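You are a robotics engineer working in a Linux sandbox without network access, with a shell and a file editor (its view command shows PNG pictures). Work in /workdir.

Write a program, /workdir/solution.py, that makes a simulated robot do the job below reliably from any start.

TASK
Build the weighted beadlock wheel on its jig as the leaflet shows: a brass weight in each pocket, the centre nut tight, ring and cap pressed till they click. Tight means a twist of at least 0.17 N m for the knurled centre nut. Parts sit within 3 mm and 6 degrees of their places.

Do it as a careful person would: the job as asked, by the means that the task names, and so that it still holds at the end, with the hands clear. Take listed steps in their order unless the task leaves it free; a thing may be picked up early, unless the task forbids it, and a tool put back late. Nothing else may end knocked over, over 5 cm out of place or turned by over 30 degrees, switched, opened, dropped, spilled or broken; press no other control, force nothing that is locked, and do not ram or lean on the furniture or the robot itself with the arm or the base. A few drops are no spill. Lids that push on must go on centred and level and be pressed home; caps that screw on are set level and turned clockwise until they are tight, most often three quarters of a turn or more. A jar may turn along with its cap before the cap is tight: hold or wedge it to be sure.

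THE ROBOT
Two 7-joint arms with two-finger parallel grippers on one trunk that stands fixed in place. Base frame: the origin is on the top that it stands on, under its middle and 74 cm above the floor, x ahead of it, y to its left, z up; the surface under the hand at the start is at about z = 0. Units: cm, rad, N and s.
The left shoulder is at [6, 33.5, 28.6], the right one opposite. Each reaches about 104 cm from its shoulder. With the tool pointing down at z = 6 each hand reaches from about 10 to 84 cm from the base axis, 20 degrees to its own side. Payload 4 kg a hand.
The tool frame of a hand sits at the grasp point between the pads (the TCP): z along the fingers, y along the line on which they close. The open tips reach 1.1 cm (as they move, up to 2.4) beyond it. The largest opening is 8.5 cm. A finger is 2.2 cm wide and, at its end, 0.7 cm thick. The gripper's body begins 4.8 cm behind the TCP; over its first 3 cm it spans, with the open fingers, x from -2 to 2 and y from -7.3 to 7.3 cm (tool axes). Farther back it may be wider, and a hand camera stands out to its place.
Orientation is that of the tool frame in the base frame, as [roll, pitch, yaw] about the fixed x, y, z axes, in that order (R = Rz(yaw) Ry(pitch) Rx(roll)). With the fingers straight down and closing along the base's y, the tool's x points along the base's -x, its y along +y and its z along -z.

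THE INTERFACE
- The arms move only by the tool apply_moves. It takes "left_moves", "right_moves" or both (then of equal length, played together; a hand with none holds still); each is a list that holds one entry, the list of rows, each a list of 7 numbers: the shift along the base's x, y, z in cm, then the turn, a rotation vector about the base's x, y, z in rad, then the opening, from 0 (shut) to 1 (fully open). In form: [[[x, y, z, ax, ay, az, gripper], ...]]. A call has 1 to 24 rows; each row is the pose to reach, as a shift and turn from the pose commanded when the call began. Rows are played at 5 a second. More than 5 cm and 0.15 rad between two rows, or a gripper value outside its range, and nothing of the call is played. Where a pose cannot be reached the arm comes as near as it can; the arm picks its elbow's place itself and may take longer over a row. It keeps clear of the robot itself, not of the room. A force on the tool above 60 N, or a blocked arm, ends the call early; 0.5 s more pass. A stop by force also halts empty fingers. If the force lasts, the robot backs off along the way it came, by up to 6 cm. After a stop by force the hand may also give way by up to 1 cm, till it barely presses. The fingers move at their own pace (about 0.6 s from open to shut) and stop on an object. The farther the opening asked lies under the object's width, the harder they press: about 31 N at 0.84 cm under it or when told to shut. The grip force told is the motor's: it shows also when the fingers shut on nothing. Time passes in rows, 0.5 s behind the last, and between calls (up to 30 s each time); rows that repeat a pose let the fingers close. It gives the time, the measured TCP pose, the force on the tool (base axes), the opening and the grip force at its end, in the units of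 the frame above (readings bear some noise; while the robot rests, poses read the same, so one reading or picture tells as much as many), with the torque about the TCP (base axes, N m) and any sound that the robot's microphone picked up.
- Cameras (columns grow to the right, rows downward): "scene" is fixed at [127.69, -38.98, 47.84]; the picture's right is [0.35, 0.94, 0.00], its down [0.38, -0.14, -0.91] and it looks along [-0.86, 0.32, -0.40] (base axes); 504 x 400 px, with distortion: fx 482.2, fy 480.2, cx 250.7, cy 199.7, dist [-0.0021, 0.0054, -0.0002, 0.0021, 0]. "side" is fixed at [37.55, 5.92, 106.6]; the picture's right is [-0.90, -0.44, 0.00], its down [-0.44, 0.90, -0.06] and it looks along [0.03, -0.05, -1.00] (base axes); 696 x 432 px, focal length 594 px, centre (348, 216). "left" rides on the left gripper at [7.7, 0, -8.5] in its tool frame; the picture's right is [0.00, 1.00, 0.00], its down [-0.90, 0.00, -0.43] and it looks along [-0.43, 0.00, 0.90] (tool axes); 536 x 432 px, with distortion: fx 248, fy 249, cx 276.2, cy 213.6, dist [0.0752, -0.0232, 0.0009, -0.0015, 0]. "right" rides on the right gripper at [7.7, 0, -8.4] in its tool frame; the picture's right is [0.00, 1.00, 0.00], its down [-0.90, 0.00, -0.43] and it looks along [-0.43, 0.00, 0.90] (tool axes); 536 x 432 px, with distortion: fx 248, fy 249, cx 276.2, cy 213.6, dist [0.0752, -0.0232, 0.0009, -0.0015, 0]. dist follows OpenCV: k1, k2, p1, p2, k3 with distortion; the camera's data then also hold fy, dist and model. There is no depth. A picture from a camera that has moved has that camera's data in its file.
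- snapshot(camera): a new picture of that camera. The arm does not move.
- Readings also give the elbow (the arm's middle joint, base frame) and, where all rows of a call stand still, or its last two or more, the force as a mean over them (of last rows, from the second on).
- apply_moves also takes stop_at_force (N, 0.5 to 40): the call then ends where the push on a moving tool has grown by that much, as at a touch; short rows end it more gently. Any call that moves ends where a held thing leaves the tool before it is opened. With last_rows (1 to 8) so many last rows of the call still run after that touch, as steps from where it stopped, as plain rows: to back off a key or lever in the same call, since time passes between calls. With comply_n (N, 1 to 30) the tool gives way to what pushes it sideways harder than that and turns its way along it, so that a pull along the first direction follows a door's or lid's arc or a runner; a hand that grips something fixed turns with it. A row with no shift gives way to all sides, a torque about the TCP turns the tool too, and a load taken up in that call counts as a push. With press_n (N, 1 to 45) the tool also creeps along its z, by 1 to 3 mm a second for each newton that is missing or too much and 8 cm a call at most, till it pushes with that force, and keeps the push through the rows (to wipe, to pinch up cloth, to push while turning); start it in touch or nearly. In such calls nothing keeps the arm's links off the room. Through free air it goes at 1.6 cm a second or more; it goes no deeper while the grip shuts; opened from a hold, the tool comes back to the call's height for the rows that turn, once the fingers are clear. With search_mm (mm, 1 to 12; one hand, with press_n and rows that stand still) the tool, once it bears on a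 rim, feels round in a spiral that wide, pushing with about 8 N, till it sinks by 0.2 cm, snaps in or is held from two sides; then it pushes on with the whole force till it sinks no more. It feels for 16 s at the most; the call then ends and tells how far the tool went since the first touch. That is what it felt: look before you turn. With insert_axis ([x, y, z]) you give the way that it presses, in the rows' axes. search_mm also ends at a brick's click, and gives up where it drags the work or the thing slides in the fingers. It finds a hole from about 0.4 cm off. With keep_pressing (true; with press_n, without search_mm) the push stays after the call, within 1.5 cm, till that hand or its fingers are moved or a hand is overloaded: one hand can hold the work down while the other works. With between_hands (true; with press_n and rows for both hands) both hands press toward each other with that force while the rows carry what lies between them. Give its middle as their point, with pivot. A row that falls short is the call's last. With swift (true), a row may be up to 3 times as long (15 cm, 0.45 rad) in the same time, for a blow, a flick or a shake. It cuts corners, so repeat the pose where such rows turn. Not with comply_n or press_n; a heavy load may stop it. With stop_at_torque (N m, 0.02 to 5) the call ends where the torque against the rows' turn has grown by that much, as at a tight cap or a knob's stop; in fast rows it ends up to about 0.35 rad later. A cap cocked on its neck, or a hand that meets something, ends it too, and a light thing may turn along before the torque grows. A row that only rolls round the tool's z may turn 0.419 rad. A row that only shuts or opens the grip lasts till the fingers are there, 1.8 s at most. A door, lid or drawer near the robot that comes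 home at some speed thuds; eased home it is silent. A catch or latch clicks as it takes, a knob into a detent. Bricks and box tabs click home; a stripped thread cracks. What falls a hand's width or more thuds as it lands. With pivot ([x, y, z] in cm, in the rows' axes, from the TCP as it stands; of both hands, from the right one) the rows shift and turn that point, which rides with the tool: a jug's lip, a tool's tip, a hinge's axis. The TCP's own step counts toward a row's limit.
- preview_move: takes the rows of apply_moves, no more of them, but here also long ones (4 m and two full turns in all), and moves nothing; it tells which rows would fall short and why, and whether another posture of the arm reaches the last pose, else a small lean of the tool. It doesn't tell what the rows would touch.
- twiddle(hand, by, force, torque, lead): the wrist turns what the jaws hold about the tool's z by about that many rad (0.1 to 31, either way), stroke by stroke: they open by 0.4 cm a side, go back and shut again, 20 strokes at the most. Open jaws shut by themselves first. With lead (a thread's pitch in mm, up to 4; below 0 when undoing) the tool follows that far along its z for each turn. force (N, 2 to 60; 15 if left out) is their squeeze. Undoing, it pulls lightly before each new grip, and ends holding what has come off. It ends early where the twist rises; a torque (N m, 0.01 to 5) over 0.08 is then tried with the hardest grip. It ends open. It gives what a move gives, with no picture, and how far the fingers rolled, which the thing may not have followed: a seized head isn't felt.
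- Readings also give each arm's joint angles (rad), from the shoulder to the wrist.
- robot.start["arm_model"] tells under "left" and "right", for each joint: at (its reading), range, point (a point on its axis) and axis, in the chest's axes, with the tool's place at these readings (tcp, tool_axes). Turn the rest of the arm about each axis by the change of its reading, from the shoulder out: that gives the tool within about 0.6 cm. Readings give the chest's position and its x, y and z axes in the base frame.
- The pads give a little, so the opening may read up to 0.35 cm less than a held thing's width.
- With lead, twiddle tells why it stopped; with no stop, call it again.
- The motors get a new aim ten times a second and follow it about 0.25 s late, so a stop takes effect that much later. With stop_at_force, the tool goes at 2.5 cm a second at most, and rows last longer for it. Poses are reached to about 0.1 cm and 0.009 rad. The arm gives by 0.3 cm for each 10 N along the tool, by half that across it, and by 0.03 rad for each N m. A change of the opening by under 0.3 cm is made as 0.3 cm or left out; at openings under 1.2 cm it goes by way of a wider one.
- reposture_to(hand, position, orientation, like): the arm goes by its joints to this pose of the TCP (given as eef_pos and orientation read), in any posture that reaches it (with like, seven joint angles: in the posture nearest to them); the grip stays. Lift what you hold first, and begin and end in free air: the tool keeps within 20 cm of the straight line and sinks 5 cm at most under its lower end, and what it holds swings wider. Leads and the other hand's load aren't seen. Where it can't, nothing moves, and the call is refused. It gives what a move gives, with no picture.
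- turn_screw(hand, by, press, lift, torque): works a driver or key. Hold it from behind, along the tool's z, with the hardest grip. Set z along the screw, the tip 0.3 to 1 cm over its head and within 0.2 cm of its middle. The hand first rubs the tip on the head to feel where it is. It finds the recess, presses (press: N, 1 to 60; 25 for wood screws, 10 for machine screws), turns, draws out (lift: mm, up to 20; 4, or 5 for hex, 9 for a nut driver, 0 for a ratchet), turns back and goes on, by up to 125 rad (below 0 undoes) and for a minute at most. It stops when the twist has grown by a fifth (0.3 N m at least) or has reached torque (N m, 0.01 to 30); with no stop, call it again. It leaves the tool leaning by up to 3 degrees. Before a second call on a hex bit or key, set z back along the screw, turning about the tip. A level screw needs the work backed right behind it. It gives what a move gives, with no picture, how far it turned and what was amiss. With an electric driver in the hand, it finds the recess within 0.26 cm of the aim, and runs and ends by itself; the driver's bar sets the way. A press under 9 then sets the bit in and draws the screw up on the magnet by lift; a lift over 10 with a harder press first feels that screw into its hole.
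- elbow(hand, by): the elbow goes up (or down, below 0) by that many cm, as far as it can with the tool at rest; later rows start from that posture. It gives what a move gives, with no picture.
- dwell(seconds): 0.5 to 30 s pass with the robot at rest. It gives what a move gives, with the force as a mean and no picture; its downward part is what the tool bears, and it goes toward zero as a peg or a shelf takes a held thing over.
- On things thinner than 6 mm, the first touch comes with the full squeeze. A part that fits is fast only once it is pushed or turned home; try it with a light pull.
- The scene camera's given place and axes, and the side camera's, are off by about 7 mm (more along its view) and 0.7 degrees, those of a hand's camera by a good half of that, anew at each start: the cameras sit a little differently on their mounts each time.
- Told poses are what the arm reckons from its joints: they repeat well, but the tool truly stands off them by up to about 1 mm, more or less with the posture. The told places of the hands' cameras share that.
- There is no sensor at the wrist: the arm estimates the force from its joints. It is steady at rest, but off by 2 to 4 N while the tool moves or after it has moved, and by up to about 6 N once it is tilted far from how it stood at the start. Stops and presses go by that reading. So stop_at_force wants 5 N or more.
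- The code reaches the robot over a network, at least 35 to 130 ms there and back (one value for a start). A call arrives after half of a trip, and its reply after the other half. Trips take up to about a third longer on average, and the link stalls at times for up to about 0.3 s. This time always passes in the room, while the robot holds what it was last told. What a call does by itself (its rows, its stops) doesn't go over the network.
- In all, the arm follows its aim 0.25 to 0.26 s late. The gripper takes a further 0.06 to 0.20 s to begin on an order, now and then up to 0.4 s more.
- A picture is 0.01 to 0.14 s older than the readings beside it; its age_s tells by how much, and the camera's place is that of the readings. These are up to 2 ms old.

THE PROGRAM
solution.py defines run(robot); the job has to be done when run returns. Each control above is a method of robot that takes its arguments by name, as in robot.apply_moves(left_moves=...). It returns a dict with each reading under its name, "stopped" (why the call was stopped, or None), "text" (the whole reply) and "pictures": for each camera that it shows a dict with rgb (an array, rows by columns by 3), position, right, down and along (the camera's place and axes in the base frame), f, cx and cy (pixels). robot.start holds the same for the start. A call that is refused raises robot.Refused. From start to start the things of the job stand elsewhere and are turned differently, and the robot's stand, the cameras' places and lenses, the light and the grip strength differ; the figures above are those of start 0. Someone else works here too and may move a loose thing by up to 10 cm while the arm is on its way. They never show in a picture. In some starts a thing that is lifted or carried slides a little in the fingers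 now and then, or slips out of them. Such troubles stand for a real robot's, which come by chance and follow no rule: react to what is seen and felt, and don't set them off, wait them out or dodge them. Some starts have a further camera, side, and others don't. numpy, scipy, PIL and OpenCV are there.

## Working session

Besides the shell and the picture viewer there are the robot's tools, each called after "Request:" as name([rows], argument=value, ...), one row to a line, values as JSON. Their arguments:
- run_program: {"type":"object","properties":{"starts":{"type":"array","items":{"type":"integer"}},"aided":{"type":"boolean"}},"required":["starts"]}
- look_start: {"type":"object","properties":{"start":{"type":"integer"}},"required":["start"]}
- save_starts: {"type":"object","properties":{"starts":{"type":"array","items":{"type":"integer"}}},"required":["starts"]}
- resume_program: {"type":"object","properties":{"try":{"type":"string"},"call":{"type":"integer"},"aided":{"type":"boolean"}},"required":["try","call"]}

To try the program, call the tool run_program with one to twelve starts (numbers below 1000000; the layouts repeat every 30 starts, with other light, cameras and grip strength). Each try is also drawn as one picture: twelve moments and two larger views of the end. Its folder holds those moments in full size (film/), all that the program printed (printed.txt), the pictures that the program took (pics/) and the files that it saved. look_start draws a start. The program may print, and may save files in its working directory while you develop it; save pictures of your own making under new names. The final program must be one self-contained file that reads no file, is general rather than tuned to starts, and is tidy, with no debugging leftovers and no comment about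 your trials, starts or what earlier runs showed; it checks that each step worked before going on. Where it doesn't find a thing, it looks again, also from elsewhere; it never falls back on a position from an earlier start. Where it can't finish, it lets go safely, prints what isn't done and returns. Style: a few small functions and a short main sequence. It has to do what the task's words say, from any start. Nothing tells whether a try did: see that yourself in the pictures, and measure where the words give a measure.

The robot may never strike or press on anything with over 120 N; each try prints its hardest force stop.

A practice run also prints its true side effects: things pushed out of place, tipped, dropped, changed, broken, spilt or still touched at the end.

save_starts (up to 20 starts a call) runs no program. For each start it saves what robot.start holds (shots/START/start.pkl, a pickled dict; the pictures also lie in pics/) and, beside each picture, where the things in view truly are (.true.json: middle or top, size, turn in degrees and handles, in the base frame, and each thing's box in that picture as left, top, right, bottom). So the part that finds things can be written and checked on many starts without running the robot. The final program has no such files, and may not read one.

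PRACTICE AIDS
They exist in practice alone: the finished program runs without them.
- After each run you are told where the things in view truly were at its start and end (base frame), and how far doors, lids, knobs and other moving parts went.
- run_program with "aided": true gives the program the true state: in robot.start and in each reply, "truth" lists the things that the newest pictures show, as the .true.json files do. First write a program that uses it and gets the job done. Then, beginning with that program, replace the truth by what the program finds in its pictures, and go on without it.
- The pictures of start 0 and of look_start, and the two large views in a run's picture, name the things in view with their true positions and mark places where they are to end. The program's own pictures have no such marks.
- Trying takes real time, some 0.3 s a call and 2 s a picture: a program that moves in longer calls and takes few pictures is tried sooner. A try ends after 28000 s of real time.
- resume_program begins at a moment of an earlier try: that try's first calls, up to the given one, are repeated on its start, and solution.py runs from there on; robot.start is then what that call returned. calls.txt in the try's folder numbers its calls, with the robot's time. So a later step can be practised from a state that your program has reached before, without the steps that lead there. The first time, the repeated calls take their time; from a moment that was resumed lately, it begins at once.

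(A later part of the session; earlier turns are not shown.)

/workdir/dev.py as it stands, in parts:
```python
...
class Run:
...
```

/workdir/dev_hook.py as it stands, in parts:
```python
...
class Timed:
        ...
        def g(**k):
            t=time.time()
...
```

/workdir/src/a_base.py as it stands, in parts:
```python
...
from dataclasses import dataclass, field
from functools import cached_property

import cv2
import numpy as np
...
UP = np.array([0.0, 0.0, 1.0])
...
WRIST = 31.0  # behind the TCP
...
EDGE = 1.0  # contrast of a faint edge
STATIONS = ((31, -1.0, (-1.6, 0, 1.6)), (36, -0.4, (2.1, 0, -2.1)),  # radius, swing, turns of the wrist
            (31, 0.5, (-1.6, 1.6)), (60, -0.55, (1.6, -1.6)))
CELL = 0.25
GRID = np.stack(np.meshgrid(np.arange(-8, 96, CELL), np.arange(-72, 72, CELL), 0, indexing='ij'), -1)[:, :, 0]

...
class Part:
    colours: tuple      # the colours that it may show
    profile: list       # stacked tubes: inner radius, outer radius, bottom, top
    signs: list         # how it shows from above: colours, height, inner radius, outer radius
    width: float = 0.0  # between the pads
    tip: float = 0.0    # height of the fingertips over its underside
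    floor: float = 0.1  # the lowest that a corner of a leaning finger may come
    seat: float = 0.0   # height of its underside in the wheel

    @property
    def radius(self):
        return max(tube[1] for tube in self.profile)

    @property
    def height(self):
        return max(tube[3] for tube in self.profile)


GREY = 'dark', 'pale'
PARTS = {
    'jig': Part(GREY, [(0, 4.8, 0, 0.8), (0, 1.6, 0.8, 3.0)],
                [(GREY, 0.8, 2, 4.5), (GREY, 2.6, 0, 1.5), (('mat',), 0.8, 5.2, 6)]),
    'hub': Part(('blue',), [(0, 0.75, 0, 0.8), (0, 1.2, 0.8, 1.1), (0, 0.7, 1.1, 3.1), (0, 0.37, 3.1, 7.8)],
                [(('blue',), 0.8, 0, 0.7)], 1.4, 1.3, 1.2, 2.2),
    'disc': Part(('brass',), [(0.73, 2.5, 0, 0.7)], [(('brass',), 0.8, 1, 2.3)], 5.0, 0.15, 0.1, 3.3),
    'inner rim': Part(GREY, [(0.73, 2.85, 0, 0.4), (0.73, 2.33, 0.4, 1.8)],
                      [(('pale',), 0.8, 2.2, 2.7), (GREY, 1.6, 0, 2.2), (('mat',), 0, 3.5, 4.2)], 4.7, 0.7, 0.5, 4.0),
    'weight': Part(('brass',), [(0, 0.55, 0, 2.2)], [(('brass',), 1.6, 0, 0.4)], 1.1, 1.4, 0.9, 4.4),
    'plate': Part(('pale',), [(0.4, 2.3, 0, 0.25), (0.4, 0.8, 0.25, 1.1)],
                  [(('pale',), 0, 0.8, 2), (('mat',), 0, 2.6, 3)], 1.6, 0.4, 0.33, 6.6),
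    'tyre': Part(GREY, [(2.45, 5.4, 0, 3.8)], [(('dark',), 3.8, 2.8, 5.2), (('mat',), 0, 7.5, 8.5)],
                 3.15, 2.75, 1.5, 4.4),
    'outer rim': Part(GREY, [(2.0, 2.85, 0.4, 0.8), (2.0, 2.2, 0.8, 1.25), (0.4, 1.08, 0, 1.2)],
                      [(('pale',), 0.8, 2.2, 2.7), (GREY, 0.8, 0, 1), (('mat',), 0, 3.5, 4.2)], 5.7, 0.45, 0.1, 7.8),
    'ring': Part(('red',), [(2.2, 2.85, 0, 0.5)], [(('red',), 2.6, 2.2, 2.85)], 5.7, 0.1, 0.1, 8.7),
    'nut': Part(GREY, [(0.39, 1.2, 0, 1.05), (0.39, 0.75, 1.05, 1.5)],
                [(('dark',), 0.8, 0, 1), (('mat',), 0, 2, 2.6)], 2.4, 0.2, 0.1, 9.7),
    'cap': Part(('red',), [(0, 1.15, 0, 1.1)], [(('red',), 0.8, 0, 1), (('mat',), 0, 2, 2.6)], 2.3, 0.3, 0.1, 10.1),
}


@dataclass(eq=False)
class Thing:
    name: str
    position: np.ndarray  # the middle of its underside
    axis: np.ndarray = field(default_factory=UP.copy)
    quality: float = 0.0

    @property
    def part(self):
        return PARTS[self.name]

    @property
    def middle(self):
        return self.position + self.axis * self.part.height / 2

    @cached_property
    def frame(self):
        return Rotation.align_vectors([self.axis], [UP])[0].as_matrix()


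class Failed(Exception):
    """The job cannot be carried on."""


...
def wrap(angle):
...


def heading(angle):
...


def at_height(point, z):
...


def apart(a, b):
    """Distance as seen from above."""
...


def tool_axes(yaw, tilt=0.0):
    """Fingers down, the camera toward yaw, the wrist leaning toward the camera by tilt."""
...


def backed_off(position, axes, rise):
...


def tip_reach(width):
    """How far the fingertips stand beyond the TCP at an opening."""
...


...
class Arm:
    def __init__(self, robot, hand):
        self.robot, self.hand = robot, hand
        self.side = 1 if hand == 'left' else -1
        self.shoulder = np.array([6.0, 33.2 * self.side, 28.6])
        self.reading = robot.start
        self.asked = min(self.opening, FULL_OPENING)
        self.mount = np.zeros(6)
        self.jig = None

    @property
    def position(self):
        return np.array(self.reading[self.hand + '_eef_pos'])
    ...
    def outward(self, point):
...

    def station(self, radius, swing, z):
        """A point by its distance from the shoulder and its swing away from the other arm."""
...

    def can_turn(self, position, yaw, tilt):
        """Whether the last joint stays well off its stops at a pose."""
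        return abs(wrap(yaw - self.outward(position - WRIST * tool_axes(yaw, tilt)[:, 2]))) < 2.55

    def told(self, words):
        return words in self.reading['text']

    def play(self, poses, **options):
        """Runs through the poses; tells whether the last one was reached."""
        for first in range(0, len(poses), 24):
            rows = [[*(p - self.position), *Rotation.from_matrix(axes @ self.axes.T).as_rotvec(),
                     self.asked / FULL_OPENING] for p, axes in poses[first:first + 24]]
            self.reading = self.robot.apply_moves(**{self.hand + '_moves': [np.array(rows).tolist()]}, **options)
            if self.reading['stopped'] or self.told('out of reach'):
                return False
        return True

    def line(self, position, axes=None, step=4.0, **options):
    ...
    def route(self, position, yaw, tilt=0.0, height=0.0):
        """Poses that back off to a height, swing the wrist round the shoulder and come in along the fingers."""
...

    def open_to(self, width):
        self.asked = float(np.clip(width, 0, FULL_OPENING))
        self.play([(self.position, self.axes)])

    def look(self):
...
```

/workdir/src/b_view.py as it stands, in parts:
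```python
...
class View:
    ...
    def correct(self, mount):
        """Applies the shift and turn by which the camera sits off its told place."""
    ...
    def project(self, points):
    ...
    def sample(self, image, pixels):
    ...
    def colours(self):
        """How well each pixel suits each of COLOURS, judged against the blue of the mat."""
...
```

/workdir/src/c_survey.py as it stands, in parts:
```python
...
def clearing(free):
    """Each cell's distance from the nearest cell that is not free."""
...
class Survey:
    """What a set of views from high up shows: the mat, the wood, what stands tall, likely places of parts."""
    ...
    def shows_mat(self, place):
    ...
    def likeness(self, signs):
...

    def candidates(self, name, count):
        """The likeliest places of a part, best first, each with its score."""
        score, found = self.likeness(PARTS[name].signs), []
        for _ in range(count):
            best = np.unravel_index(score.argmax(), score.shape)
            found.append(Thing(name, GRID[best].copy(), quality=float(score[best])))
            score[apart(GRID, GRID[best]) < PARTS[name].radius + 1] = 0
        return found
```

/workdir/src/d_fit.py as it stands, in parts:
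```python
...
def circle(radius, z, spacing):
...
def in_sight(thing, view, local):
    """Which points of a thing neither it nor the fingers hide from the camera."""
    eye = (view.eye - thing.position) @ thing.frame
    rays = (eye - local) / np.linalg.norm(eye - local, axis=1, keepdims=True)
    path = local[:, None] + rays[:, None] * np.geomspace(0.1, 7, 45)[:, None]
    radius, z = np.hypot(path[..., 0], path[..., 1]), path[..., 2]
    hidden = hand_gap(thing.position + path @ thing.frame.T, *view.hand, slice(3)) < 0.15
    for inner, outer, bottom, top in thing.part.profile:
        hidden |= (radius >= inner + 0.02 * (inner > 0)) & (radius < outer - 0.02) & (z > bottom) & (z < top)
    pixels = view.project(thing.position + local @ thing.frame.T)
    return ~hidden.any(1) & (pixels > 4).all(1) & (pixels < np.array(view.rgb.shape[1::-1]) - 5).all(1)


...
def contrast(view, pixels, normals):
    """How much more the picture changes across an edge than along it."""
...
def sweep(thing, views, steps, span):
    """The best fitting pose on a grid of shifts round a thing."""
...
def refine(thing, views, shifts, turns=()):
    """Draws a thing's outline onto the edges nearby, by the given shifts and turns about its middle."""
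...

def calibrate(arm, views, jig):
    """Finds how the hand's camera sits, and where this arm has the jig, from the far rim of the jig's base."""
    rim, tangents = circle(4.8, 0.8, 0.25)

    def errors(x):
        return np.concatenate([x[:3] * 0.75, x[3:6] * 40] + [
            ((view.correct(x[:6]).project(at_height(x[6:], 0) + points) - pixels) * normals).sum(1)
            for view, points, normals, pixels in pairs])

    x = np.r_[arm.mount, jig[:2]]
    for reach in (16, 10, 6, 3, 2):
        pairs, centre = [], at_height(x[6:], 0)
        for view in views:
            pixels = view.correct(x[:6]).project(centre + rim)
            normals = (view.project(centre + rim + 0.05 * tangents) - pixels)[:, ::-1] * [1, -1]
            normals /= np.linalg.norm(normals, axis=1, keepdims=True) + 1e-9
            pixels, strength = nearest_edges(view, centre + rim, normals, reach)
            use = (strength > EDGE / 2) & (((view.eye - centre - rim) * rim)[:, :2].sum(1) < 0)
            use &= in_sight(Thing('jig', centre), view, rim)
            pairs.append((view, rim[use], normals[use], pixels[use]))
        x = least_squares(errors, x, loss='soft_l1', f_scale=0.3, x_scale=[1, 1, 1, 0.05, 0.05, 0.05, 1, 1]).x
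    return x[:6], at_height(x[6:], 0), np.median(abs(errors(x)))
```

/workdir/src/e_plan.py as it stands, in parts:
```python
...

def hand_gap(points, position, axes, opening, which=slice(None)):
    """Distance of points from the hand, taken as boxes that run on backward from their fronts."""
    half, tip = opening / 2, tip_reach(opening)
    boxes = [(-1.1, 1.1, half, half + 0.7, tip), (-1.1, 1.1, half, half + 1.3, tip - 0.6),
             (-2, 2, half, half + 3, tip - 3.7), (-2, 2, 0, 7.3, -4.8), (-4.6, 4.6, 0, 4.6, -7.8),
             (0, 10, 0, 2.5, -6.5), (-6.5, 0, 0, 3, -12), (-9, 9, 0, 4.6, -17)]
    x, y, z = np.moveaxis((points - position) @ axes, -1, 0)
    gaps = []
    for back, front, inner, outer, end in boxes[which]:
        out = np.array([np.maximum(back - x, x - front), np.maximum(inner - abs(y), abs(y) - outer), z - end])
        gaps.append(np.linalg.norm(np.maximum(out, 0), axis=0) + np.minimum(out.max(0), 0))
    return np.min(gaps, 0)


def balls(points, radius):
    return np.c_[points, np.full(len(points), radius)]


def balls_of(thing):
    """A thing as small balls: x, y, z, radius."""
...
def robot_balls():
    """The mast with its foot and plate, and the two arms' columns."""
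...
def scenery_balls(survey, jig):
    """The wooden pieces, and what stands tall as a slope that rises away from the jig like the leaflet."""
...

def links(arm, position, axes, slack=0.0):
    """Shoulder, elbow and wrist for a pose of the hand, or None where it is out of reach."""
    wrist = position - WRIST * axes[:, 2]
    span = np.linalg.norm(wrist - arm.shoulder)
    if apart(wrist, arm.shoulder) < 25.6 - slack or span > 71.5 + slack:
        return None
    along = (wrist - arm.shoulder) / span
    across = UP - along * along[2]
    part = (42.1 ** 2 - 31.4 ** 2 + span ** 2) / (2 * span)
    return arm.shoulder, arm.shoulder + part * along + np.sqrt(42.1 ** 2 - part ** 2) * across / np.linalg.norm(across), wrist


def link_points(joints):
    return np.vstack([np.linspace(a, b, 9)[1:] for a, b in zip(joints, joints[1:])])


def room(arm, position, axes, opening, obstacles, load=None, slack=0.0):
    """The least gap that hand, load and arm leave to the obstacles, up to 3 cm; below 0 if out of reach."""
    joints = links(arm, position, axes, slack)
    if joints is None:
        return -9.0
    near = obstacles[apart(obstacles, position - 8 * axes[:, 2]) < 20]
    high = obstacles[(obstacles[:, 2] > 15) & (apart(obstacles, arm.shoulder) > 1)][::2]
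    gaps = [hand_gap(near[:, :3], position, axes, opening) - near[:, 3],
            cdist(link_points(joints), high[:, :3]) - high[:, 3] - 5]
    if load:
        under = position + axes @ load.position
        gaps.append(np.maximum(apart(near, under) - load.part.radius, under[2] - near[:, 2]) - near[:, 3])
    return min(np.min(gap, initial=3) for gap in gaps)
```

View /workdir/pics/a.png

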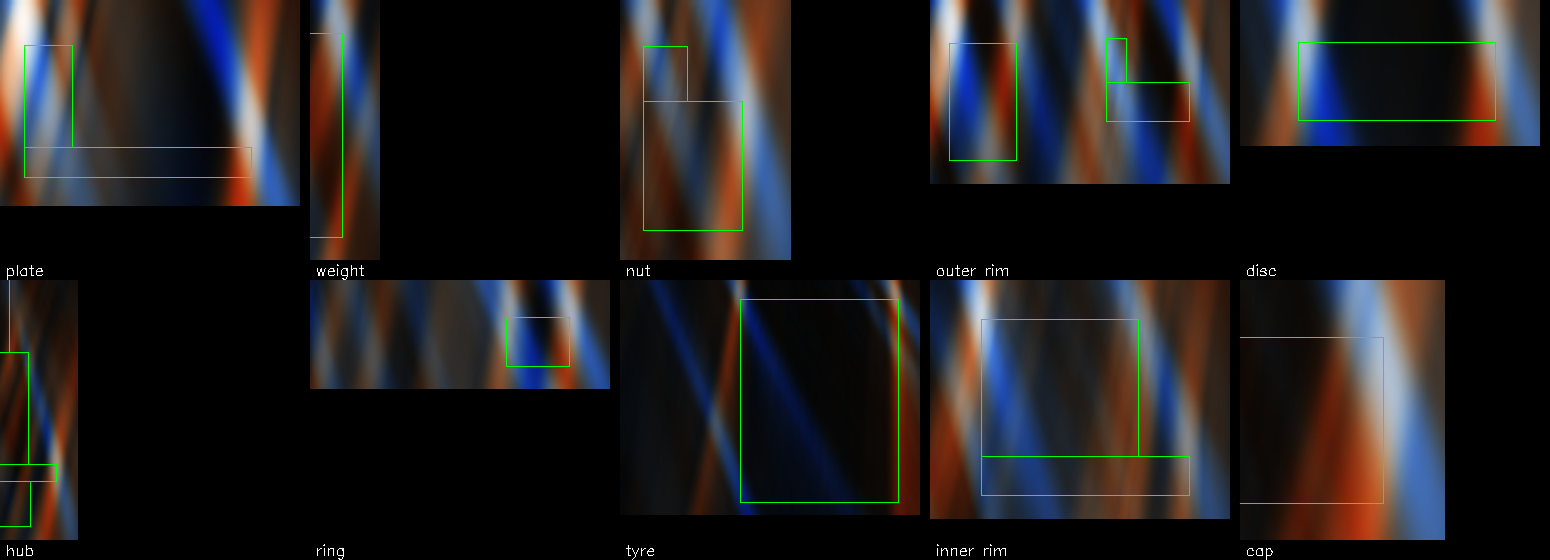

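```bash
cd /workdir && python3 - <<'E'
s=open('src/a_base.py').read()
a=s.index("GREY = "); b=s.index("@dataclass(eq=False)")
s=s[:a]+'''GREY = 'dark', 'pale'
PARTS = {
    'jig': Part(GREY, [(0, 4.8, 0, 0.8), (0, 1.6, 0.8, 3.0)],
                [(GREY, 0.8, 2, 4.5), (GREY, 2.6, 0, 1.5), (('mat',), 0.8, 5.2, 6)]),
    'hub': Part(('blue',), [(0, 0.75, 0, 0.8), (0, 1.2, 0.8, 1.1), (0, 0.7, 1.1, 3.1), (0, 0.37, 3.1, 7.8)],
                [(('blue',), 0.8, 0, 0.7)], 1.4, 1.3, 1.2, 2.2),
    'disc': Part(('brass',), [(0.75, 2.48, 0.05, 0.72)], [(('brass',), 0.8, 1, 2.3)], 5.0, 0.15, 0.1, 3.3),
    'inner rim': Part(GREY, [(0.72, 2.83, 0.05, 0.45), (0.72, 2.33, 0.45, 1.8)],
                      [(('pale',), 0.8, 2.2, 2.7), (GREY, 1.6, 0, 2.2), (('mat',), 0, 3.5, 4.2)], 4.7, 0.7, 0.5, 4.0),
    'weight': Part(('brass',), [(0, 0.53, 0.05, 2.2)], [(('brass',), 1.6, 0, 0.4)], 1.1, 1.4, 0.1, 4.4),
    'plate': Part(('pale',), [(0.39, 2.3, 0, 0.33), (0.39, 0.78, 0.33, 1.15)],
                  [(('pale',), 0, 0.8, 2), (('mat',), 0, 2.6, 3)], 1.6, 0.45, 0.4, 6.6),
    'tyre': Part(GREY, [(2.43, 5.35, 0, 3.8)], [(('dark',), 3.8, 2.8, 5.2), (('mat',), 0, 7.5, 8.5)],
                 3.15, 2.75, 1.5, 4.4, 3.77),
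    'outer rim': Part(GREY, [(1.92, 2.85, 0.45, 0.88), (1.92, 2.2, 0.88, 1.28), (0.4, 1.07, 0, 1.28)],
                      [(('pale',), 0.8, 2.2, 2.7), (GREY, 0.8, 0, 1), (('mat',), 0, 3.5, 4.2)], 5.7, 0.45, 0.1, 7.8),
    'ring': Part(('red',), [(2.22, 2.85, 0, 0.5)], [(('red',), 2.6, 2.2, 2.85)], 5.7, 0.1, 0.1, 8.7),
    'nut': Part(GREY, [(0.39, 1.19, 0.1, 0.95), (0.39, 0.72, 0.95, 1.55)],
                [(('dark',), 0.8, 0, 1), (('mat',), 0, 2, 2.6)], 2.4, 0.2, 0.1, 9.7),
    'cap': Part(('red',), [(0, 1.16, 0.05, 0.8), (0, 0.98, 0.8, 1.15)],
                [(('red',), 0.8, 0, 1), (('mat',), 0, 2, 2.6)], 2.3, 0.3, 0.1, 10.2),
}
ORDER = 'hub', 'disc', 'inner rim', *['weight'] * 6, 'plate', 'tyre', 'outer rim', 'ring', 'nut', 'cap'
LEVELS = np.array([0, 0.7, 0.8, 1.2, 2.2])  # mat, disc, jig's base, weight block, ring rest
SHAFT_TOP = 10.0


'''+s[b:]
s=s.replace('''    seat: float = 0.0   # height of its underside in the wheel
''','''    seat: float = 0.0   # height of its underside in the wheel
    wall: float = 0.0   # how far off its axis it is gripped
''')
s=s.replace('''    @cached_property
    def frame(self):''','''    @property
    def upright(self):
        return self.axis[2] > 0.99

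    @cached_property
    def frame(self):''')
s=s.replace('''    """The job cannot be carried on."""
''','''    """A step did not work; it may be tried again."""
''')
a=s.index("    def can_turn"); b=s.index("    def told")
s=s[:a]+s[b:]
s=s.replace('''        self.jig = None

    @property
    def position''','''        self.jig = None   # where this arm's readings have the jig
        self.load = None  # the thing in the fingers, in the tool's frame

    @property
    def position''')
s=s.replace('''            if self.reading['stopped'] or self.told('out of reach'):
                return False
''','''            if self.load and self.told('left the tool'):
                name, self.load = self.load.name, None
                raise Failed(f'the {name} slipped out of the fingers')
            if self.reading['stopped'] or self.told('out of reach'):
                return False
''')
s=s.replace('''    def open_to(self''','''    def settle(self, position, axes):
        """Goes to a pose nearby as exactly as the arm can."""
        self.line(position, axes)
        for _ in range(2):
            if np.linalg.norm(position - self.position) > 0.04:
                self.line(0.3 * self.position + 0.7 * position, axes)

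    def feel(self, position, axes=None, step=0.25):
        """Goes slowly and stops at a touch; tells whether the way was free."""
        return self.line(position, axes, step, stop_at_force=6)

    def press(self, force, rows=8, **options):
        self.play([(self.position, self.axes)] * rows, press_n=force, **options)

    def back_off(self, rise):
        self.line(backed_off(self.position, self.axes, rise), step=2)

    @property
    def held(self):
        """The load as it stands in the room."""
        return Thing(self.load.name, self.position + self.axes @ self.load.position, self.axes @ self.load.axis)

    def take_in(self, thing):
        self.load = Thing(thing.name, (thing.position - self.position) @ self.axes, thing.axis @ self.axes)

    def let_go(self, gap=0.9):
        self.load = None
        self.open_to(self.opening + gap)

    def open_to(self''')
open('src/a_base.py','w').write(s)

s=open('src/e_plan.py').read()
a=s.index("def hand_gap"); b=s.index("def balls(")
s=s[:a]+'''def hand_boxes(opening):
    """The hand as boxes that run on backward from their ends: x from, x to, |y| from, |y| to, z of the end."""
    half, tip = opening / 2, tip_reach(opening)
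    return [(-1.1, 1.1, half, half + 0.7, tip), (-1.1, 1.1, half, half + 1.3, tip - 0.6),
            (-2, 2, half, half + 3, tip - 3.7), (-2, 2, 0, 7.3, -4.8), (-4.6, 4.6, 0, 4.6, -7.8),
            (0, 10, 0, 2.5, -6.5), (-6.5, 0, 0, 3, -12), (-9, 9, 0, 4.6, -17)]


def hand_gap(points, position, axes, boxes):
    x, y, z = np.moveaxis((points - position) @ axes, -1, 0)
    gaps = []
    for back, front, inner, outer, end in boxes:
        out = np.array([np.maximum(back - x, x - front), np.maximum(inner - abs(y), abs(y) - outer), z - end])
        gaps.append(np.linalg.norm(np.maximum(out, 0), axis=0) + np.minimum(out.max(0), 0))
    return np.min(gaps, 0)


'''+s[b:]
a=s.index("def links(")
s=s[:a]+'''def links(arm, position, axes, slack=0.0):
    """Shoulder, elbow and wrist for a pose of the hand, or None where the arm does not reach it with ease."""
    wrist = position - WRIST * axes[:, 2]
    span = np.linalg.norm(wrist - arm.shoulder)
    if apart(wrist, arm.shoulder) < 25.6 - slack or span > 71.5 + slack:
        return None
    along, hinge = (wrist - arm.shoulder) / span, heading(arm.outward(wrist) + np.pi / 2)
    share = (42.1 ** 2 - 31.4 ** 2 + span ** 2) / (2 * span)
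    elbow = arm.shoulder + share * along + np.sqrt(42.1 ** 2 - share ** 2) * np.cross(along, hinge)
    bend = np.cross(wrist - elbow, axes[:, 2])
    twist = np.arctan2(np.linalg.norm(np.cross(bend, hinge)), bend @ hinge)
    roll = np.arctan2(bend @ axes[:, 0], -bend @ axes[:, 1])
    return (arm.shoulder, elbow, wrist) if twist < 1.15 + 0.3 * slack and abs(roll) < 2.5 + 0.8 * slack else None


def link_points(joints):
    return np.vstack([np.linspace(a, b, 9)[1:] for a, b in zip(joints, joints[1:])])


def room(arm, position, axes, opening, obstacles, load=None, slack=0.0):
    """The least gap that hand, load and arm leave to table and obstacles, up to 3 cm; -9 if out of reach."""
    joints, boxes = links(arm, position, axes, slack), hand_boxes(opening)
    if joints is None:
        return -9.0
    near = obstacles[apart(obstacles, position - 8 * axes[:, 2]) < 20]
    high = obstacles[(obstacles[:, 2] > 15) & (apart(obstacles, arm.shoulder) > 1)][::2]
    gaps = [hand_gap(near[:, :3], position, axes, boxes) - near[:, 3],
            cdist(link_points(joints), high[:, :3]) - high[:, 3] - 5,
            [position[2] + axes[2] @ [x, 0, box[4]] for box in boxes[2:] for x in box[:2]]]
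    if load:
        body = balls_of(Thing(load.name, position + axes @ load.position, axes @ load.axis))[::5]
        gaps.append(cdist(body[:, :3], near[:, :3]) - near[:, 3])
    return min(np.min(gap, initial=3) for gap in gaps)

'''
open('src/e_plan.py','w').write(s)
s=open('src/d_fit.py').read()
s=s.replace("hidden = hand_gap(thing.position + path @ thing.frame.T, *view.hand, slice(3)) < 0.15","position, axes, opening = view.hand\n    hidden = hand_gap(thing.position + path @ thing.frame.T, position, axes, hand_boxes(opening)[:3]) < -0.02")
s=s.replace('''def calibrate(arm''','''def lying(thing, direction):
    """A weight or the hub on its side, round the same middle."""
    if thing.name == 'hub':
        axis = np.cos(0.115) * heading(direction) - np.sin(0.115) * UP
        return Thing('hub', at_height(thing.position, 1.32) - 1.2 * axis * [1, 1, 0], axis)
    return Thing(thing.name, at_height(thing.middle, 0.55) - 1.1 * heading(direction), heading(direction))


def recognise(guess, views):
    """The part and pose that best explain close views of a place."""
    names = ['inner rim', 'outer rim'] if guess.name.endswith('rim') else [guess.name]
    levels = {'weight': (0, 0.8, 1.2), 'ring': (0, 2.2)}.get(guess.name, (0, 0.8))
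    starts = [Thing(name, at_height(guess.position, z)) for name in names for z in levels]
    if guess.name in ('weight', 'hub'):
        starts += [lying(guess, direction) for direction in np.arange(0, 6.2, np.pi / 12)]
    thing = max((sweep(start, views, np.eye(3)[:2], (1.2, 1.2)) for start in starts), key=lambda t: t.quality)
    if thing.upright:
        return refine(thing, views, np.eye(3)[:2])
    return refine(thing, views, np.eye(3)[:2], UP)


def calibrate(arm''')
open('src/d_fit.py','w').write(s)
E
cat > src/f_bench.py <<'E'

# ---------------------------------------------------------------- the bench

class Bench:
    """The two arms and what is known of the table."""

    def __init__(self, robot):
        self.arms = [Arm(robot, 'left'), Arm(robot, 'right')]
        self.active = self.arms[1]
        self.survey, self.jig, self.scenery = None, None, robot_balls()
        self.loose, self.built = [], []
        self.phase = 0.0  # of the inner rim's pockets

    def other(self, arm):
        return self.arms[arm is self.arms[0]]

    def serves_jig(self, arm):
        return 27.5 < apart(arm.shoulder, self.jig) < 66

    def wanted(self, name):
        return ORDER.count(name) - sum(thing.name == name for thing in self.built)

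    def parking(self, arm):
        """Out to the side where the mat goes on; else a wall may be there, and the arm points ahead."""
        aside = arm.station(34, 0.8, 36)
        return aside if self.survey and self.survey.shows_mat(aside) else arm.station(34, 0.0, 36)

    def obstacles(self, arm, but=None):
        idle = self.other(arm)
        place = self.parking(idle)
        joints = *links(idle, place, tool_axes(idle.outward(place))), place + 3 * UP
        return np.vstack([self.scenery, balls(link_points(joints), 6)]
                         + [balls_of(thing) for thing in self.loose + self.built if thing is not but])

    def park(self, arm):
        place = self.parking(arm)
        if np.linalg.norm(arm.position - place) > 2:
            arm.asked = 4.0
            self.swing(arm, place, arm.outward(place))

    def travel(self, arm, position, yaw, tilt=0.0):
        self.park(self.other(arm))
        self.active = arm
        self.swing(arm, position, yaw, tilt)

    def swing(self, arm, position, yaw, tilt=0.0):
        """Goes to a pose by the lowest way that is clear."""
        obstacles, opening, best = self.obstacles(arm), max(arm.opening, arm.asked), (0.2, None)
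        for height in (0, 9, 12, 15, 18, 22, 28, 35):
            poses = arm.route(position, yaw, tilt, height)
            gaps = [room(arm, *pose, opening, obstacles, arm.load, slack=1) for pose in poses]
            best = max(best, (min(gaps) + 1.5 - min(gaps[0], gaps[-1], 1.5), poses), key=lambda way: way[0])
            if best[0] > 1.4:
                break
        if best[1] is None or not arm.play(best[1]):
            raise Failed(f'the {arm.hand} arm found no way to {position.round()}')

    def overview(self, shift=0.0):
        """Views from high up, farther out only where the nearer ones show the mat."""
        views = []
        for arm in self.active, self.other(self.active):
            for radius, swing, turns in STATIONS:
                place = arm.station(radius, swing, 33)
                if len(turns) == 3 or Survey(views, heights=[0]).shows_mat(place):
                    for turn in turns:
                        self.travel(arm, place, arm.outward(place) + turn + shift)
                        views.append(arm.look())
        return views

    def take_stock(self, views):
        self.survey = Survey(views)
        if self.jig is None:
            self.jig = self.survey.candidates('jig', 1, [])[0].position
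            self.built = [Thing('jig', self.jig)]
        self.scenery = np.vstack([robot_balls(), scenery_balls(self.survey, self.jig)])
        self.loose = []
        for name in 'tyre', 'hub', 'disc', 'ring', 'cap', 'plate', 'inner rim', 'outer rim', 'nut', 'weight':
            self.loose += self.survey.candidates(name, self.wanted(name), self.loose + self.built)

    def calibrate(self, arm):
        obstacles, views = self.obstacles(arm), []
        for turn in (-2.2, -0.75, 0.75, 2.2):
            yaw = arm.outward(self.jig) + turn
            for back, aside, z in ((0, 0, 11), (6, 5 * np.sign(turn), 15)):
                places = [self.jig + tool_axes(yaw) @ [-back, -aside, -z - more] + away * heading(yaw - turn)
                          for more in (0, 3, 6, 10) for away in (0, 3, 6, 9)]
                for place in [p for p in places if room(arm, p, tool_axes(yaw), arm.opening, obstacles) > 1.5][:1]:
                    self.travel(arm, place, yaw)
                    views.append(arm.look())
        arm.mount, arm.jig, error = calibrate(arm, views, self.jig)
        if error > 0.5:
            raise Failed('the jig was not found')

    def prepare(self):
        """Surveys the table and calibrates both hand cameras on the jig."""
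        for arm in self.arms:
            arm.asked = 4.0
            arm.line(at_height(arm.position, 34))
        for arm in sorted(self.arms, key=lambda arm: -arm.side * arm.position[1]):
            arm.play(arm.route(self.parking(arm), 0))
        views = self.overview()
        self.take_stock(views)
        for arm in self.active, self.other(self.active):
            self.calibrate(arm)
        self.jig = self.built[0].position = self.active.jig
        self.take_stock([view.correct(view.arm.mount) for view in views])

    def viewpoint(self, thing, arms, turn):
        """A free pose from which a thing shows well, the wrist turned about as asked."""
        options = [(6 * abs(tilt) + 0.3 * distance + 2 * abs(t - turn) + self.bother(arm, thing),
                    arm, arm.outward(thing.position) + t, tilt, distance)
                   for arm in arms for t in np.arange(-2.4, 2.5, 0.3) for tilt in (0, -0.25, 0.25, -0.5, 0.5)
                   for distance in (6, 10, 14, 19, 25)]
        obstacles = {arm: self.obstacles(arm) for arm in arms}
        for _, arm, yaw, tilt, distance in sorted(options, key=lambda option: option[0]):
            axes = tool_axes(yaw, tilt)
            place = at_height(thing.middle, 3) - axes @ [1, 0, distance]
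            if room(arm, place, axes, max(arm.opening, 4), obstacles[arm]) > 1.5:
                return arm, place, yaw, tilt
        raise Failed(f'the {thing.name} is out of reach')

    def bother(self, arm, thing):
        """A cost for changing arms and for reaching over to the other arm's side."""
        return 0.5 * (arm is not self.active) + 0.1 * max(-arm.side * thing.position[1] - 12, 0)

    def close_views(self, thing):
        arm, views = self.viewpoint(thing, self.arms, 0)[0], []
        for turn in (-1.2, 1.2) if wrap(arm.yaw - arm.outward(arm.position)) < 0 else (1.2, -1.2):
            arm.asked = 4.0
            self.travel(*self.viewpoint(thing, [arm], turn))
            views.append(arm.look())
        return views

    def inspect(self, guess):
        """Looks closely at a likely place, and corrects what is known of it and of its neighbours."""
        views = self.close_views(guess)
        thing = recognise(guess, views)
        self.loose.remove(guess)
        for i, other in enumerate(self.loose):
            if other.name == thing.name != guess.name:
                self.loose[i] = Thing(guess.name, other.position)
            elif apart(other.position, guess.position) < 6 + other.part.radius:
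                better = recognise(other, views)
                self.loose[i] = better if better.quality > FOUND and better.name == other.name else other
        if thing.quality < FOUND:
            return None
        self.loose.append(thing)
        if thing.name == 'disc' and not self.weights_on(thing):
            weight = sweep(Thing('weight', thing.position + 0.7 * UP), views, np.eye(3)[:2], (2.4, 2.4))
            weight = refine(weight, views, np.eye(3)[:2])
            self.loose += [weight] * bool(weight.quality > 0.3)
        return thing

    def weights_on(self, thing, margin=0.0):
        return [other for other in self.loose
                if other.name == 'weight' and apart(other.middle, thing.position) < thing.part.radius + margin]

    def find(self, name):
        """A part's exact pose; where it is not at its likely places, the table is surveyed again."""
        for shift in (0.3, -0.3, None):
            while guesses := [thing for thing in self.loose if thing.name == name]:
                thing = self.inspect(min(guesses, key=lambda t: apart(t.position, self.active.position)))
                if thing and thing.name == name:
                    return thing
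            if shift:
                self.take_stock(self.overview(shift))
        raise Failed(f'the {name} was not found')

E
cat > src/g_handle.py <<'E'

# ---------------------------------------------------------------- picking up and putting down

@dataclass
class Grasp:
    arm: Arm
    yaw: float
    tilt: float
    offset: float  # of the part from the pads' middle
    side: int      # on which side of the fingers a part lies that is gripped by its wall
    gap: float     # by which the fingers open wider than the part

    @property
    def axes(self):
        return tool_axes(self.yaw, self.tilt)

    def upright_tilt(self, thing):
        """The tilt at which the hand would hold the thing upright."""
        return self.tilt - np.arctan2(thing.axis @ heading(self.yaw), thing.axis[2])

    def position(self, thing):
        """Where the TCP goes so that the pads cover the thing and their lower corners stay clear."""
        part, x = thing.part, self.offset + 0.7 * np.clip(self.tilt / 0.5, -1, 1)

        def corner(tilt):
            return 1.1 * abs(np.sin(tilt)) - x * np.sin(tilt)
        point = thing.position + thing.axis * max(part.tip, part.floor + corner(self.upright_tilt(thing)))
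        if abs(thing.axis[2]) < 0.5:
            point[2] = max(point[2] - 0.4, 0.1 + corner(self.tilt))
        return point - self.axes @ [x, self.side * part.wall, tip_reach(part.width)]


def grasps(bench, thing):
    """All grasps of a thing with their costs: plain ones are cheapest, since the part then goes straight in."""
    direction = np.arctan2(thing.axis[1], thing.axis[0])
    for arm in bench.arms:
        if thing.upright:
            poses = [(arm.outward(thing.position) + turn, tilt, 0.4 * abs(turn) + 10 * abs(tilt) + 4 * bool(tilt))
                     for turn in np.arange(-23, 24) * 0.13 for tilt in (0, -0.2, 0.2, -0.35, 0.35, -0.5, 0.5, 0.62)]
        else:
            lean = np.arccos(thing.axis[2])
            poses = [(yaw, tilt, 10 * (not -0.98 < tilt - sign * lean < 0.63) + abs(tilt) + abs(tilt - sign * lean))
                     for yaw, sign in ((direction, 1), (direction + np.pi, -1))
                     for tilt in (0, -0.25, 0.25, -0.5, 0.6, -0.97)]
        offsets = (0, -0.55, 0.55) if thing.name == 'weight' and thing.upright else (0,)
        base = bench.bother(arm, thing) + 4 * (not bench.serves_jig(arm))
        for (yaw, tilt, cost), offset, side in product(poses, offsets, (1, -1) if thing.part.wall else (1,)):
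            if not (offset and tilt):
                yield base + cost + 7 * abs(offset), arm, yaw, tilt, offset, side


def plan_grasp(bench, thing):
    obstacles = {arm: bench.obstacles(arm, but=thing) for arm in bench.arms}
    best = np.inf, None
    for cost, arm, yaw, tilt, offset, side in sorted(grasps(bench, thing), key=lambda option: option[0]):
        if cost >= best[0]:
            break
        for gap in (1.1, 0.6):
            grasp = Grasp(arm, yaw, tilt, offset, side, gap)
            place, width = grasp.position(thing), thing.part.width
            free = room(arm, place, grasp.axes, width + gap, obstacles[arm])
            if free > 0.05:
                free = min(free, room(arm, place, grasp.axes, width, obstacles[arm]))
                total = cost + (1.1 - gap) * 2 + 2 * max(1 - free, 0) + 20 * max(0.35 - free, 0)
                best = min(best, (total if free > 0.05 else np.inf, grasp), key=lambda option: option[0])
    return best[1]


def pick(bench, thing):
    """Takes a thing off the table; gives the grasp."""
    grasp = plan_grasp(bench, thing)
    if grasp is None:
        raise Failed(f'the {thing.name} cannot be gripped where it is')
    arm, axes, part = grasp.arm, grasp.axes, thing.part
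    arm.asked = part.width + grasp.gap
    bench.travel(arm, backed_off(grasp.position(thing), axes, 4), grasp.yaw, grasp.tilt)
    view = arm.look()
    seen = refine(sweep(thing, [view], np.eye(3)[:2], (0.25, 0.25)), [view], np.eye(3)[:2])
    if seen.quality < 0.6 * thing.quality:
        raise Failed(f'the {thing.name} has moved')
    place = grasp.position(seen)
    arm.line(backed_off(place, axes, 2), axes)
    if not arm.feel(place, axes, 0.4) and np.linalg.norm(arm.position - place) > 0.2:
        arm.back_off(5)
        raise Failed(f'the fingers met something beside the {thing.name}')
    arm.settle(place, axes)
    arm.open_to(0)
    if abs(arm.opening - part.width + 0.05) > 0.3:
        arm.let_go()
        arm.back_off(5)
        raise Failed(f'the fingers missed the {thing.name}')
    arm.take_in(seen)
    arm.load.position[1] = grasp.side * part.wall
    bench.loose.remove(thing)
    arm.back_off(6.5)
    return grasp


def check_load(arm):
    """Looks at the part in the fingers and notes where it is, should it have slid."""
    view, held = arm.look(), arm.held
    across, closing, along = arm.axes.T
    seen = sweep(held, [view], [across, along], (0.25, 0.25))
    seen = refine(seen, [view], [across, along], closing)
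    return seen


def upright_tilt(arm):
    return np.arctan2(-arm.load.axis[0], -arm.load.axis[2])


def free_spots(bench, radius):
    """Places on the bare mat that an arm which serves the jig reaches from above, the nearest first."""
    spots = GRID[::6, ::6][clearing(bench.survey.mat & bench.survey.table)[::6, ::6] > radius + 2.5]
    spots = spots[apart(spots, bench.jig) > radius + 9]
    for thing in bench.loose:
        spots = spots[apart(spots, thing.middle) > radius + max(thing.part.radius, thing.part.height / 2) + 3]
    reach = [apart(spots, arm.shoulder) for arm in bench.arms if bench.serves_jig(arm)]
    spots = spots[np.any([(r > 28 + radius) & (r < 66) for r in reach], 0) & (spots[:, 0] > 15)]
    return spots[np.argsort(apart(spots, bench.active.position) + apart(spots, bench.jig))]


def plan_put_down(bench, arm):
    """A free place and a pose of the hand that stands the load there, upright if the hand can lean so far."""
    load, obstacles = arm.load, bench.obstacles(arm)
    stands = -1.0 < upright_tilt(arm) < 0.66
    tilt = upright_tilt(arm) if stands else arm.tilt
    for spot, turn in product(free_spots(bench, load.part.radius)[:150], sorted(np.arange(-2.4, 2.5, 0.4), key=abs)):
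        yaw = arm.outward(spot) + turn
        axes = tool_axes(yaw, tilt)
        thing = Thing(load.name, spot, axes @ load.axis)
        thing.position = spot - UP * balls_of(thing)[:, 2].min() * (not stands)
        place = thing.position - axes @ load.position
        if room(arm, place, axes, arm.opening + 1, obstacles) > 1.5:
            grasp = None if stands else plan_grasp(bench, thing)
            if stands or grasp and -0.98 < grasp.upright_tilt(thing) < 0.63:
                return place, yaw, tilt
    raise Failed(f'there is no free place for the {load.name}')


def put_down(bench, arm):
    place, yaw, tilt = plan_put_down(bench, arm)
    bench.travel(arm, place + 5 * UP, yaw, tilt)
    arm.line(place + 1.2 * UP, tool_axes(yaw, tilt))
    arm.feel(place - 0.6 * UP, tool_axes(yaw, tilt), 0.15)
    thing = arm.held
    arm.let_go()
    arm.back_off(6)
    bench.loose.append(thing)


def fetch(bench, name):
    """Takes a part upright in a plain grip; one that allows no such grip is first moved to a free place."""
    for _ in range(5):
        thing = bench.find(name)
        if name == 'disc' and bench.weights_on(thing):
            move_aside(bench, bench.weights_on(thing)[0])
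            continue
        grasp = pick(bench, thing)
        if thing.upright and not grasp.tilt and not grasp.offset and bench.serves_jig(grasp.arm):
            return grasp.arm
        put_down(bench, grasp.arm)
    raise Failed(f'the {name} could not be brought into a good grip')


def move_aside(bench, guess):
    thing = bench.inspect(guess)
    if thing:
        put_down(bench, pick(bench, thing).arm)

E
cat > src/h_build.py <<'E'

# ---------------------------------------------------------------- building

def bring_over(bench, arm, target, yaws):
    """Carries the load upright to stand over a point; gives the tool's axes there."""
    obstacles = bench.obstacles(arm)

    def pose(yaw):
        axes = tool_axes(yaw, upright_tilt(arm))
        return target - axes @ arm.load.position, axes
    yaw = max(yaws, key=lambda yaw: min(room(arm, *pose(yaw), arm.opening + 1, obstacles), 0.3))
    bench.travel(arm, pose(yaw)[0], yaw, upright_tilt(arm))
    check_load(arm)
    arm.settle(*pose(yaw))
    return pose(yaw)[1]


def lower(arm, target, axes, slack=0.15):
    """Lowers the load to a point, feeling round for the way where it is stopped; tells whether it got there."""
    place = target - axes @ arm.load.position
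    for _ in range(4):
        arm.feel(place - 0.15 * UP, axes)
        if arm.position[2] < place[2] + slack:
            return True
        arm.press(10, search_mm=3)
        place = at_height(arm.position, place[2])
    return arm.position[2] < place[2] + slack


def release(bench, arm, gap=0.9):
    bench.built.append(arm.held)
    arm.let_go(gap)
    arm.line(at_height(arm.position, max(15, arm.position[2] + 2)), step=2)


def round_yaws(arm):
    return arm.outward(arm.jig) + np.array([0, 0.8, -0.8, 1.6, -1.6])


def set_on(bench, arm):
    """Threads the load over the shaft and down to its seat."""
    part = arm.load.part
    axes = bring_over(bench, arm, at_height(arm.jig, max(SHAFT_TOP, part.seat) + 0.8), round_yaws(arm))
    if not lower(arm, at_height(arm.jig, part.seat), axes):
        raise Failed(f'the {arm.load.name} did not go down to its seat')


def fit_plain(bench, arm):
    set_on(bench, arm)
    release(bench, arm)


def fit_hub(bench, arm):
    """Turns the hub on the socket under a light push till its hex foot drops in."""
    seat = at_height(arm.jig, arm.load.part.seat)
    axes = bring_over(bench, arm, seat + 2.5 * UP, round_yaws(arm))
    for attempt in range(6):
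        aim = seat + 0.08 * heading(attempt * 1.26) * bool(attempt)
        arm.settle(aim + 1.1 * UP - axes @ arm.load.position, axes)
        arm.feel(aim + 0.3 * UP - axes @ arm.load.position, axes, 0.1)
        if arm.held.position[2] > seat[2] + 0.5:
            turns = [Rotation.from_rotvec(UP * a).as_matrix() @ axes for a in np.linspace(0.05, 1.2, 24) * (-1) ** attempt]
            arm.play([(at_height(aim - turned @ arm.load.position, arm.position[2]), turned) for turned in turns],
                     press_n=6, stop_at_torque=0.1)
            axes = tool_axes(arm.yaw, upright_tilt(arm))
        if arm.held.position[2] < seat[2] + 0.6 and lower(arm, seat, axes):
            return release(bench, arm)
    raise Failed('the hub did not go into its socket')


def pocket(arm, angle, z):
    return at_height(arm.jig, z) + 1.55 * heading(angle)


def look_down(bench, arm, z=13):
    """A view from straight over the jig."""
    obstacles = bench.obstacles(arm)
    for yaw in sorted(arm.outward(arm.jig) + np.arange(-2.4, 2.5, 0.2), key=lambda yaw: abs(wrap(yaw - arm.yaw))):
        place = at_height(arm.jig, z) - 7.7 * heading(yaw)
        if room(arm, place, tool_axes(yaw), arm.opening, obstacles) > 1.5:
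            bench.travel(arm, place, yaw)
            return arm.look()
    raise Failed('the jig cannot be seen from above')


def read_pockets(bench, arm):
    """Finds how the inner rim is turned and which of its pockets hold a weight."""
    view = look_down(bench, arm)
    edge, _ = circle(0.55, 0, 0.1)
    angles = bench.phase + np.linspace(-np.pi / 6, np.pi / 6, 121)[:, None] + np.arange(6) * np.pi / 3
    strengths = []
    for z in (5.8, 6.6):
        centres = pocket(arm, angles, z)[:, :, None]
        pixels = view.project(centres + edge)
        normals = pixels - view.project(centres)
        strength = contrast(view, pixels, normals / np.linalg.norm(normals, axis=-1, keepdims=True))
        strengths.append((strength / (strength + 3 * EDGE)).mean(-1))
    angles = angles[ndimage.gaussian_filter1d(np.max(strengths, 0).mean(1), 2).argmax()]
    brass = view.sample(view.colours['brass'], view.project(pocket(arm, angles, 6.6)[:, None] + 0.8 * edge)).mean(1)
    bench.phase = angles[0]
    bench.built = [thing for thing in bench.built if thing.name != 'weight']
    bench.built += [Thing('weight', pocket(arm, angle, 4.4)) for angle in angles[brass > 0.3]]
    bench.empty = angles[brass <= 0.3]


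def fit_inner_rim(bench, arm):
    fit_plain(bench, arm)
    read_pockets(bench, arm)


def fit_weight(bench, arm):
    """Sets a weight part way into an empty pocket, the fingers to either side of the shaft's way, and lets it drop."""
    angle, before = bench.empty[0], len(bench.empty)
    axes = bring_over(bench, arm, pocket(arm, angle, 7.6), [angle, angle + np.pi])
    if not lower(arm, pocket(arm, angle, 5.35), axes):
        raise Failed('a weight did not go into its pocket')
    release(bench, arm, 0.6)
    read_pockets(bench, arm)
    if len(bench.empty) >= before:
        raise Failed('a weight did not stay in its pocket')


def fit_ring(bench, arm):
    """Lays the ring on and presses it home with the fingertips."""
    fit_plain(bench, arm)
    arm.open_to(4.5)
    for turn, force in ((0, 22), (1.5, 28), (-0.8, 35)):
        axes = tool_axes(arm.outward(arm.jig) + turn)
        arm.line(at_height(arm.jig, 12.4), axes)
        arm.feel(at_height(arm.jig, 10.9), axes, 0.15)
        snapped = arm.told('snap')
        arm.press(force, rows=10)
        snapped |= arm.told('snap')
        arm.line(at_height(arm.jig, 14), axes)
        if snapped:
            return
    raise Failed('the ring did not click')


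def fit_nut(bench, arm):
    set_on(bench, arm)
    lowest = arm.position[2] - 0.75
    bench.built.append(arm.held)
    arm.load, tight = None, 0
    for _ in range(9):
        arm.reading = arm.robot.twiddle(hand=arm.hand, by=12.5, lead=1.25, force=15, torque=0.25 + 0.04 * tight)
        tight += arm.told('rose to the torque')
        arm.asked = 3.6
        arm.line(at_height(arm.jig, max(arm.position[2], lowest)), tool_axes(arm.yaw))
        if tight == 2:
            break
    arm.line(at_height(arm.jig, 15), step=2)
    if not tight:
        raise Failed('the nut did not come tight')


def fit_cap(bench, arm):
    axes = bring_over(bench, arm, at_height(arm.jig, 11.3), round_yaws(arm))
    arm.feel(at_height(arm.jig, 9.9) - axes @ arm.load.position, axes, 0.15)
    for options in {}, {'search_mm': 3}:
        if not arm.told('snap'):
            arm.press(16, **options)
    if not arm.told('snap'):
        raise Failed('the cap did not click')
    release(bench, arm)


FITTING = {'hub': fit_hub, 'inner rim': fit_inner_rim, 'weight': fit_weight,
           'ring': fit_ring, 'nut': fit_nut, 'cap': fit_cap}


def clear_jig(bench):
    while weights := bench.weights_on(bench.built[0], margin=0.3):
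        move_aside(bench, weights[0])


def build(bench, name):
    FITTING.get(name, fit_plain)(bench, fetch(bench, name))


def recover(bench):
    """Draws the hands back after a step that failed, and puts down what they hold."""
    for arm in bench.arms:
        if arm.load:
            arm.line(arm.position + UP * max(SHAFT_TOP + 1 - arm.held.position[2], 0), step=1)
            put_down(bench, arm)


def persist(bench, step, *arguments):
    for tries_left in (3, 2, 1, 0):
        try:
            return step(bench, *arguments)
        except Failed as trouble:
            if not tries_left:
                raise
            print(f'Trying again: {trouble}.')
            recover(bench)


def run(robot):
    bench = Bench(robot)
    try:
        bench.prepare()
        persist(bench, clear_jig)
        for name in ORDER:
            persist(bench, build, name)
        print('The wheel is built.')
    except (Failed, robot.Refused) as trouble:
        missing = [name for name in dict.fromkeys(ORDER) if bench.wanted(name)]
        print(f'Stopped, as {trouble}. Not done: {", ".join(missing)}.')
    for arm in bench.arms:
        bench.park(arm)
E
python3 - <<'E'
s=open('/workdir/src/a_base.py').read()
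s=s.replace("from functools import cached_property\n","from functools import cached_property\nfrom itertools import product\n")
s=s.replace("CELL = 0.25\n","FOUND = 0.17  # the least quality of a fit that counts\nCELL = 0.25\n")
open('/workdir/src/a_base.py','w').write(s)
s=open('/workdir/src/c_survey.py').read()
a=s.index("    def candidates")
s=s[:a]+'''    def candidates(self, name, count, taken):
        """The likeliest places of a part, away from the things that are accounted for."""
        score, found = self.likeness(PARTS[name].signs), []
        for thing in taken:
            if not (name == 'weight' and thing.name == 'jig'):
                score[apart(GRID, thing.position) < thing.part.radius + 0.4 * PARTS[name].radius] = 0
        while len(found) < count and score.max() > 0.12:
            best = np.unravel_index(score.argmax(), score.shape)
            found.append(Thing(name, GRID[best] + 2.2 * UP * (name == 'ring'), quality=float(score[best])))
            score[apart(GRID, GRID[best]) < PARTS[name].radius + 1] = 0
        return found

'''
open('/workdir/src/c_survey.py','w').write(s)
E
cat > t_det.py <<'E'
from dev import *
for d in sys.argv[1:]:
    R=Run(d); V=R.views('survey'); B=R.B; B.take_stock(V); print(d,B.jig)
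    o=[]
    for c in B.loose:
        e,m=min(((apart(c.position,p),m) for m,p,_ in R.T if m!='leaflet'))
        o.append(f"{c.name} {c.quality:.2f} "+(f"{e:.1f}" if m==c.name and e<2 else f"!{m}" if e<3 else f"!{c.position[:2].round()}"))
    print(' | '.join(o))
    B.loose=[Thing(n,c-UP*min(c[2],PARTS[n].height/2)) if c[2]!=.5 else lying(Thing(n,c),np.radians(t['yaw'])) for n,c,t in R.T if n in PARTS]
    for t in B.loose:
        t0=time.time(); g=plan_grasp(B,t)
        if not g or g.tilt or g.offset or time.time()-t0>3: print('   ',t.name,t.position,g and (g.arm.hand,round(wrap(g.yaw-g.arm.outward(t.position)),2),g.tilt,g.offset,g.gap),f'{time.time()-t0:.1f}s')
E
python3 t_det.py runs/020_start{30,54,7} runs/019_start24
```

```text
runs/020_start30 [45.  -4.5  0. ]
tyre 0.92 0.1 | hub 0.91 0.5 | disc 0.93 0.2 | ring 0.87 0.1 | cap 0.81 0.2 | plate 0.92 0.1 | inner rim 0.77 !outer rim | outer rim 0.63 !inner rim | nut 0.88 0.2 | weight 0.92 0.1 | weight 0.91 0.1 | weight 0.89 0.2 | weight 0.88 0.2 | weight 0.87 0.1 | weight 0.82 0.1
    weight [ 9.4 -0.5  0. ] ('right', np.float64(-1.43), 0.2, 0, 1.1) 0.7s
    cap [84.7   5.8   0.03] ('left', np.float64(0.0), -0.5, 0, 1.1) 0.1s
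runs/020_start54 [ 20.75 -15.     0.  ]
tyre 0.92 0.1 | hub 0.89 0.4 | disc 0.82 0.2 | ring 0.87 0.0 | cap 0.83 0.2 | plate 0.82 0.3 | inner rim 0.79 0.1 | outer rim 0.60 0.1 | nut 0.87 0.2 | weight 0.85 0.1 | weight 0.82 0.1 | weight 0.78 0.0 | weight 0.78 0.1 | weight 0.73 0.3 | weight 0.67 0.4
    ring [ 28.5  -34.8    2.25] ('left', np.float64(-0.39), -0.2, 0, 1.1) 0.1s
    weight [22.48 -8.51  0.55] None 0.0s
    weight [ 5.7 -4.5  0. ] ('left', np.float64(0.78), 0.35, 0, 1.1) 0.8s
    nut [ 15.8  -40.1    0.03] ('left', np.float64(-1.17), -0.35, 0, 1.1) 0.1s
runs/020_start7 [20.5 -5.   0. ]
tyre 0.87 0.1 | hub 0.94 0.4 | disc 0.87 0.1 | ring 0.82 0.2 | cap 0.86 0.2 | plate 0.89 0.1 | inner rim 0.78 0.2 | outer rim 0.71 0.3 | nut 0.82 0.1 | weight 0.85 0.2 | weight 0.77 0.0 | weight 0.74 0.1 | weight 0.64 0.1 | weight 0.61 0.1 | weight 0.59 0.2
    disc [ 21.3  -42.     0.04] ('right', np.float64(0.0), 0.35, 0, 1.1) 0.0s
    weight [20.6 35.1  0. ] ('left', np.float64(0.0), 0.35, 0, 1.1) 0.3s
    weight [7.2 1.5 0. ] None 1.3s
    nut [ 18.   -30.9    0.03] ('left', np.float64(1.17), 0.2, 0, 1.1) 0.2s
runs/019_start24 [ 20.75 -15.25   0.  ]
tyre 0.92 0.2 | hub 0.87 0.4 | disc 0.81 0.2 | ring 0.85 0.0 | cap 0.86 0.1 | plate 0.86 0.3 | inner rim 0.82 0.1 | outer rim 0.62 0.1 | nut 0.86 0.2 | weight 0.73 0.1 | weight 0.71 0.1 | weight 0.68 0.0 | weight 0.65 0.0 | weight 0.59 0.1 | weight 0.59 0.4
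    ring [ 28.5  -34.8    2.25] ('left', np.float64(-0.65), -0.2, 0, 1.1) 0.1s
    weight [22.48 -8.51  0.55] ('left', np.float64(1.0), -0.25, 0, 0.6) 0.1s
    weight [ 5.7 -4.5  0. ] ('left', np.float64(0.78), 0.35, 0, 1.1) 0.9s
    nut [ 15.8  -40.1    0.03] ('left', np.float64(-1.17), -0.35, 0, 1.1) 0.1s
```

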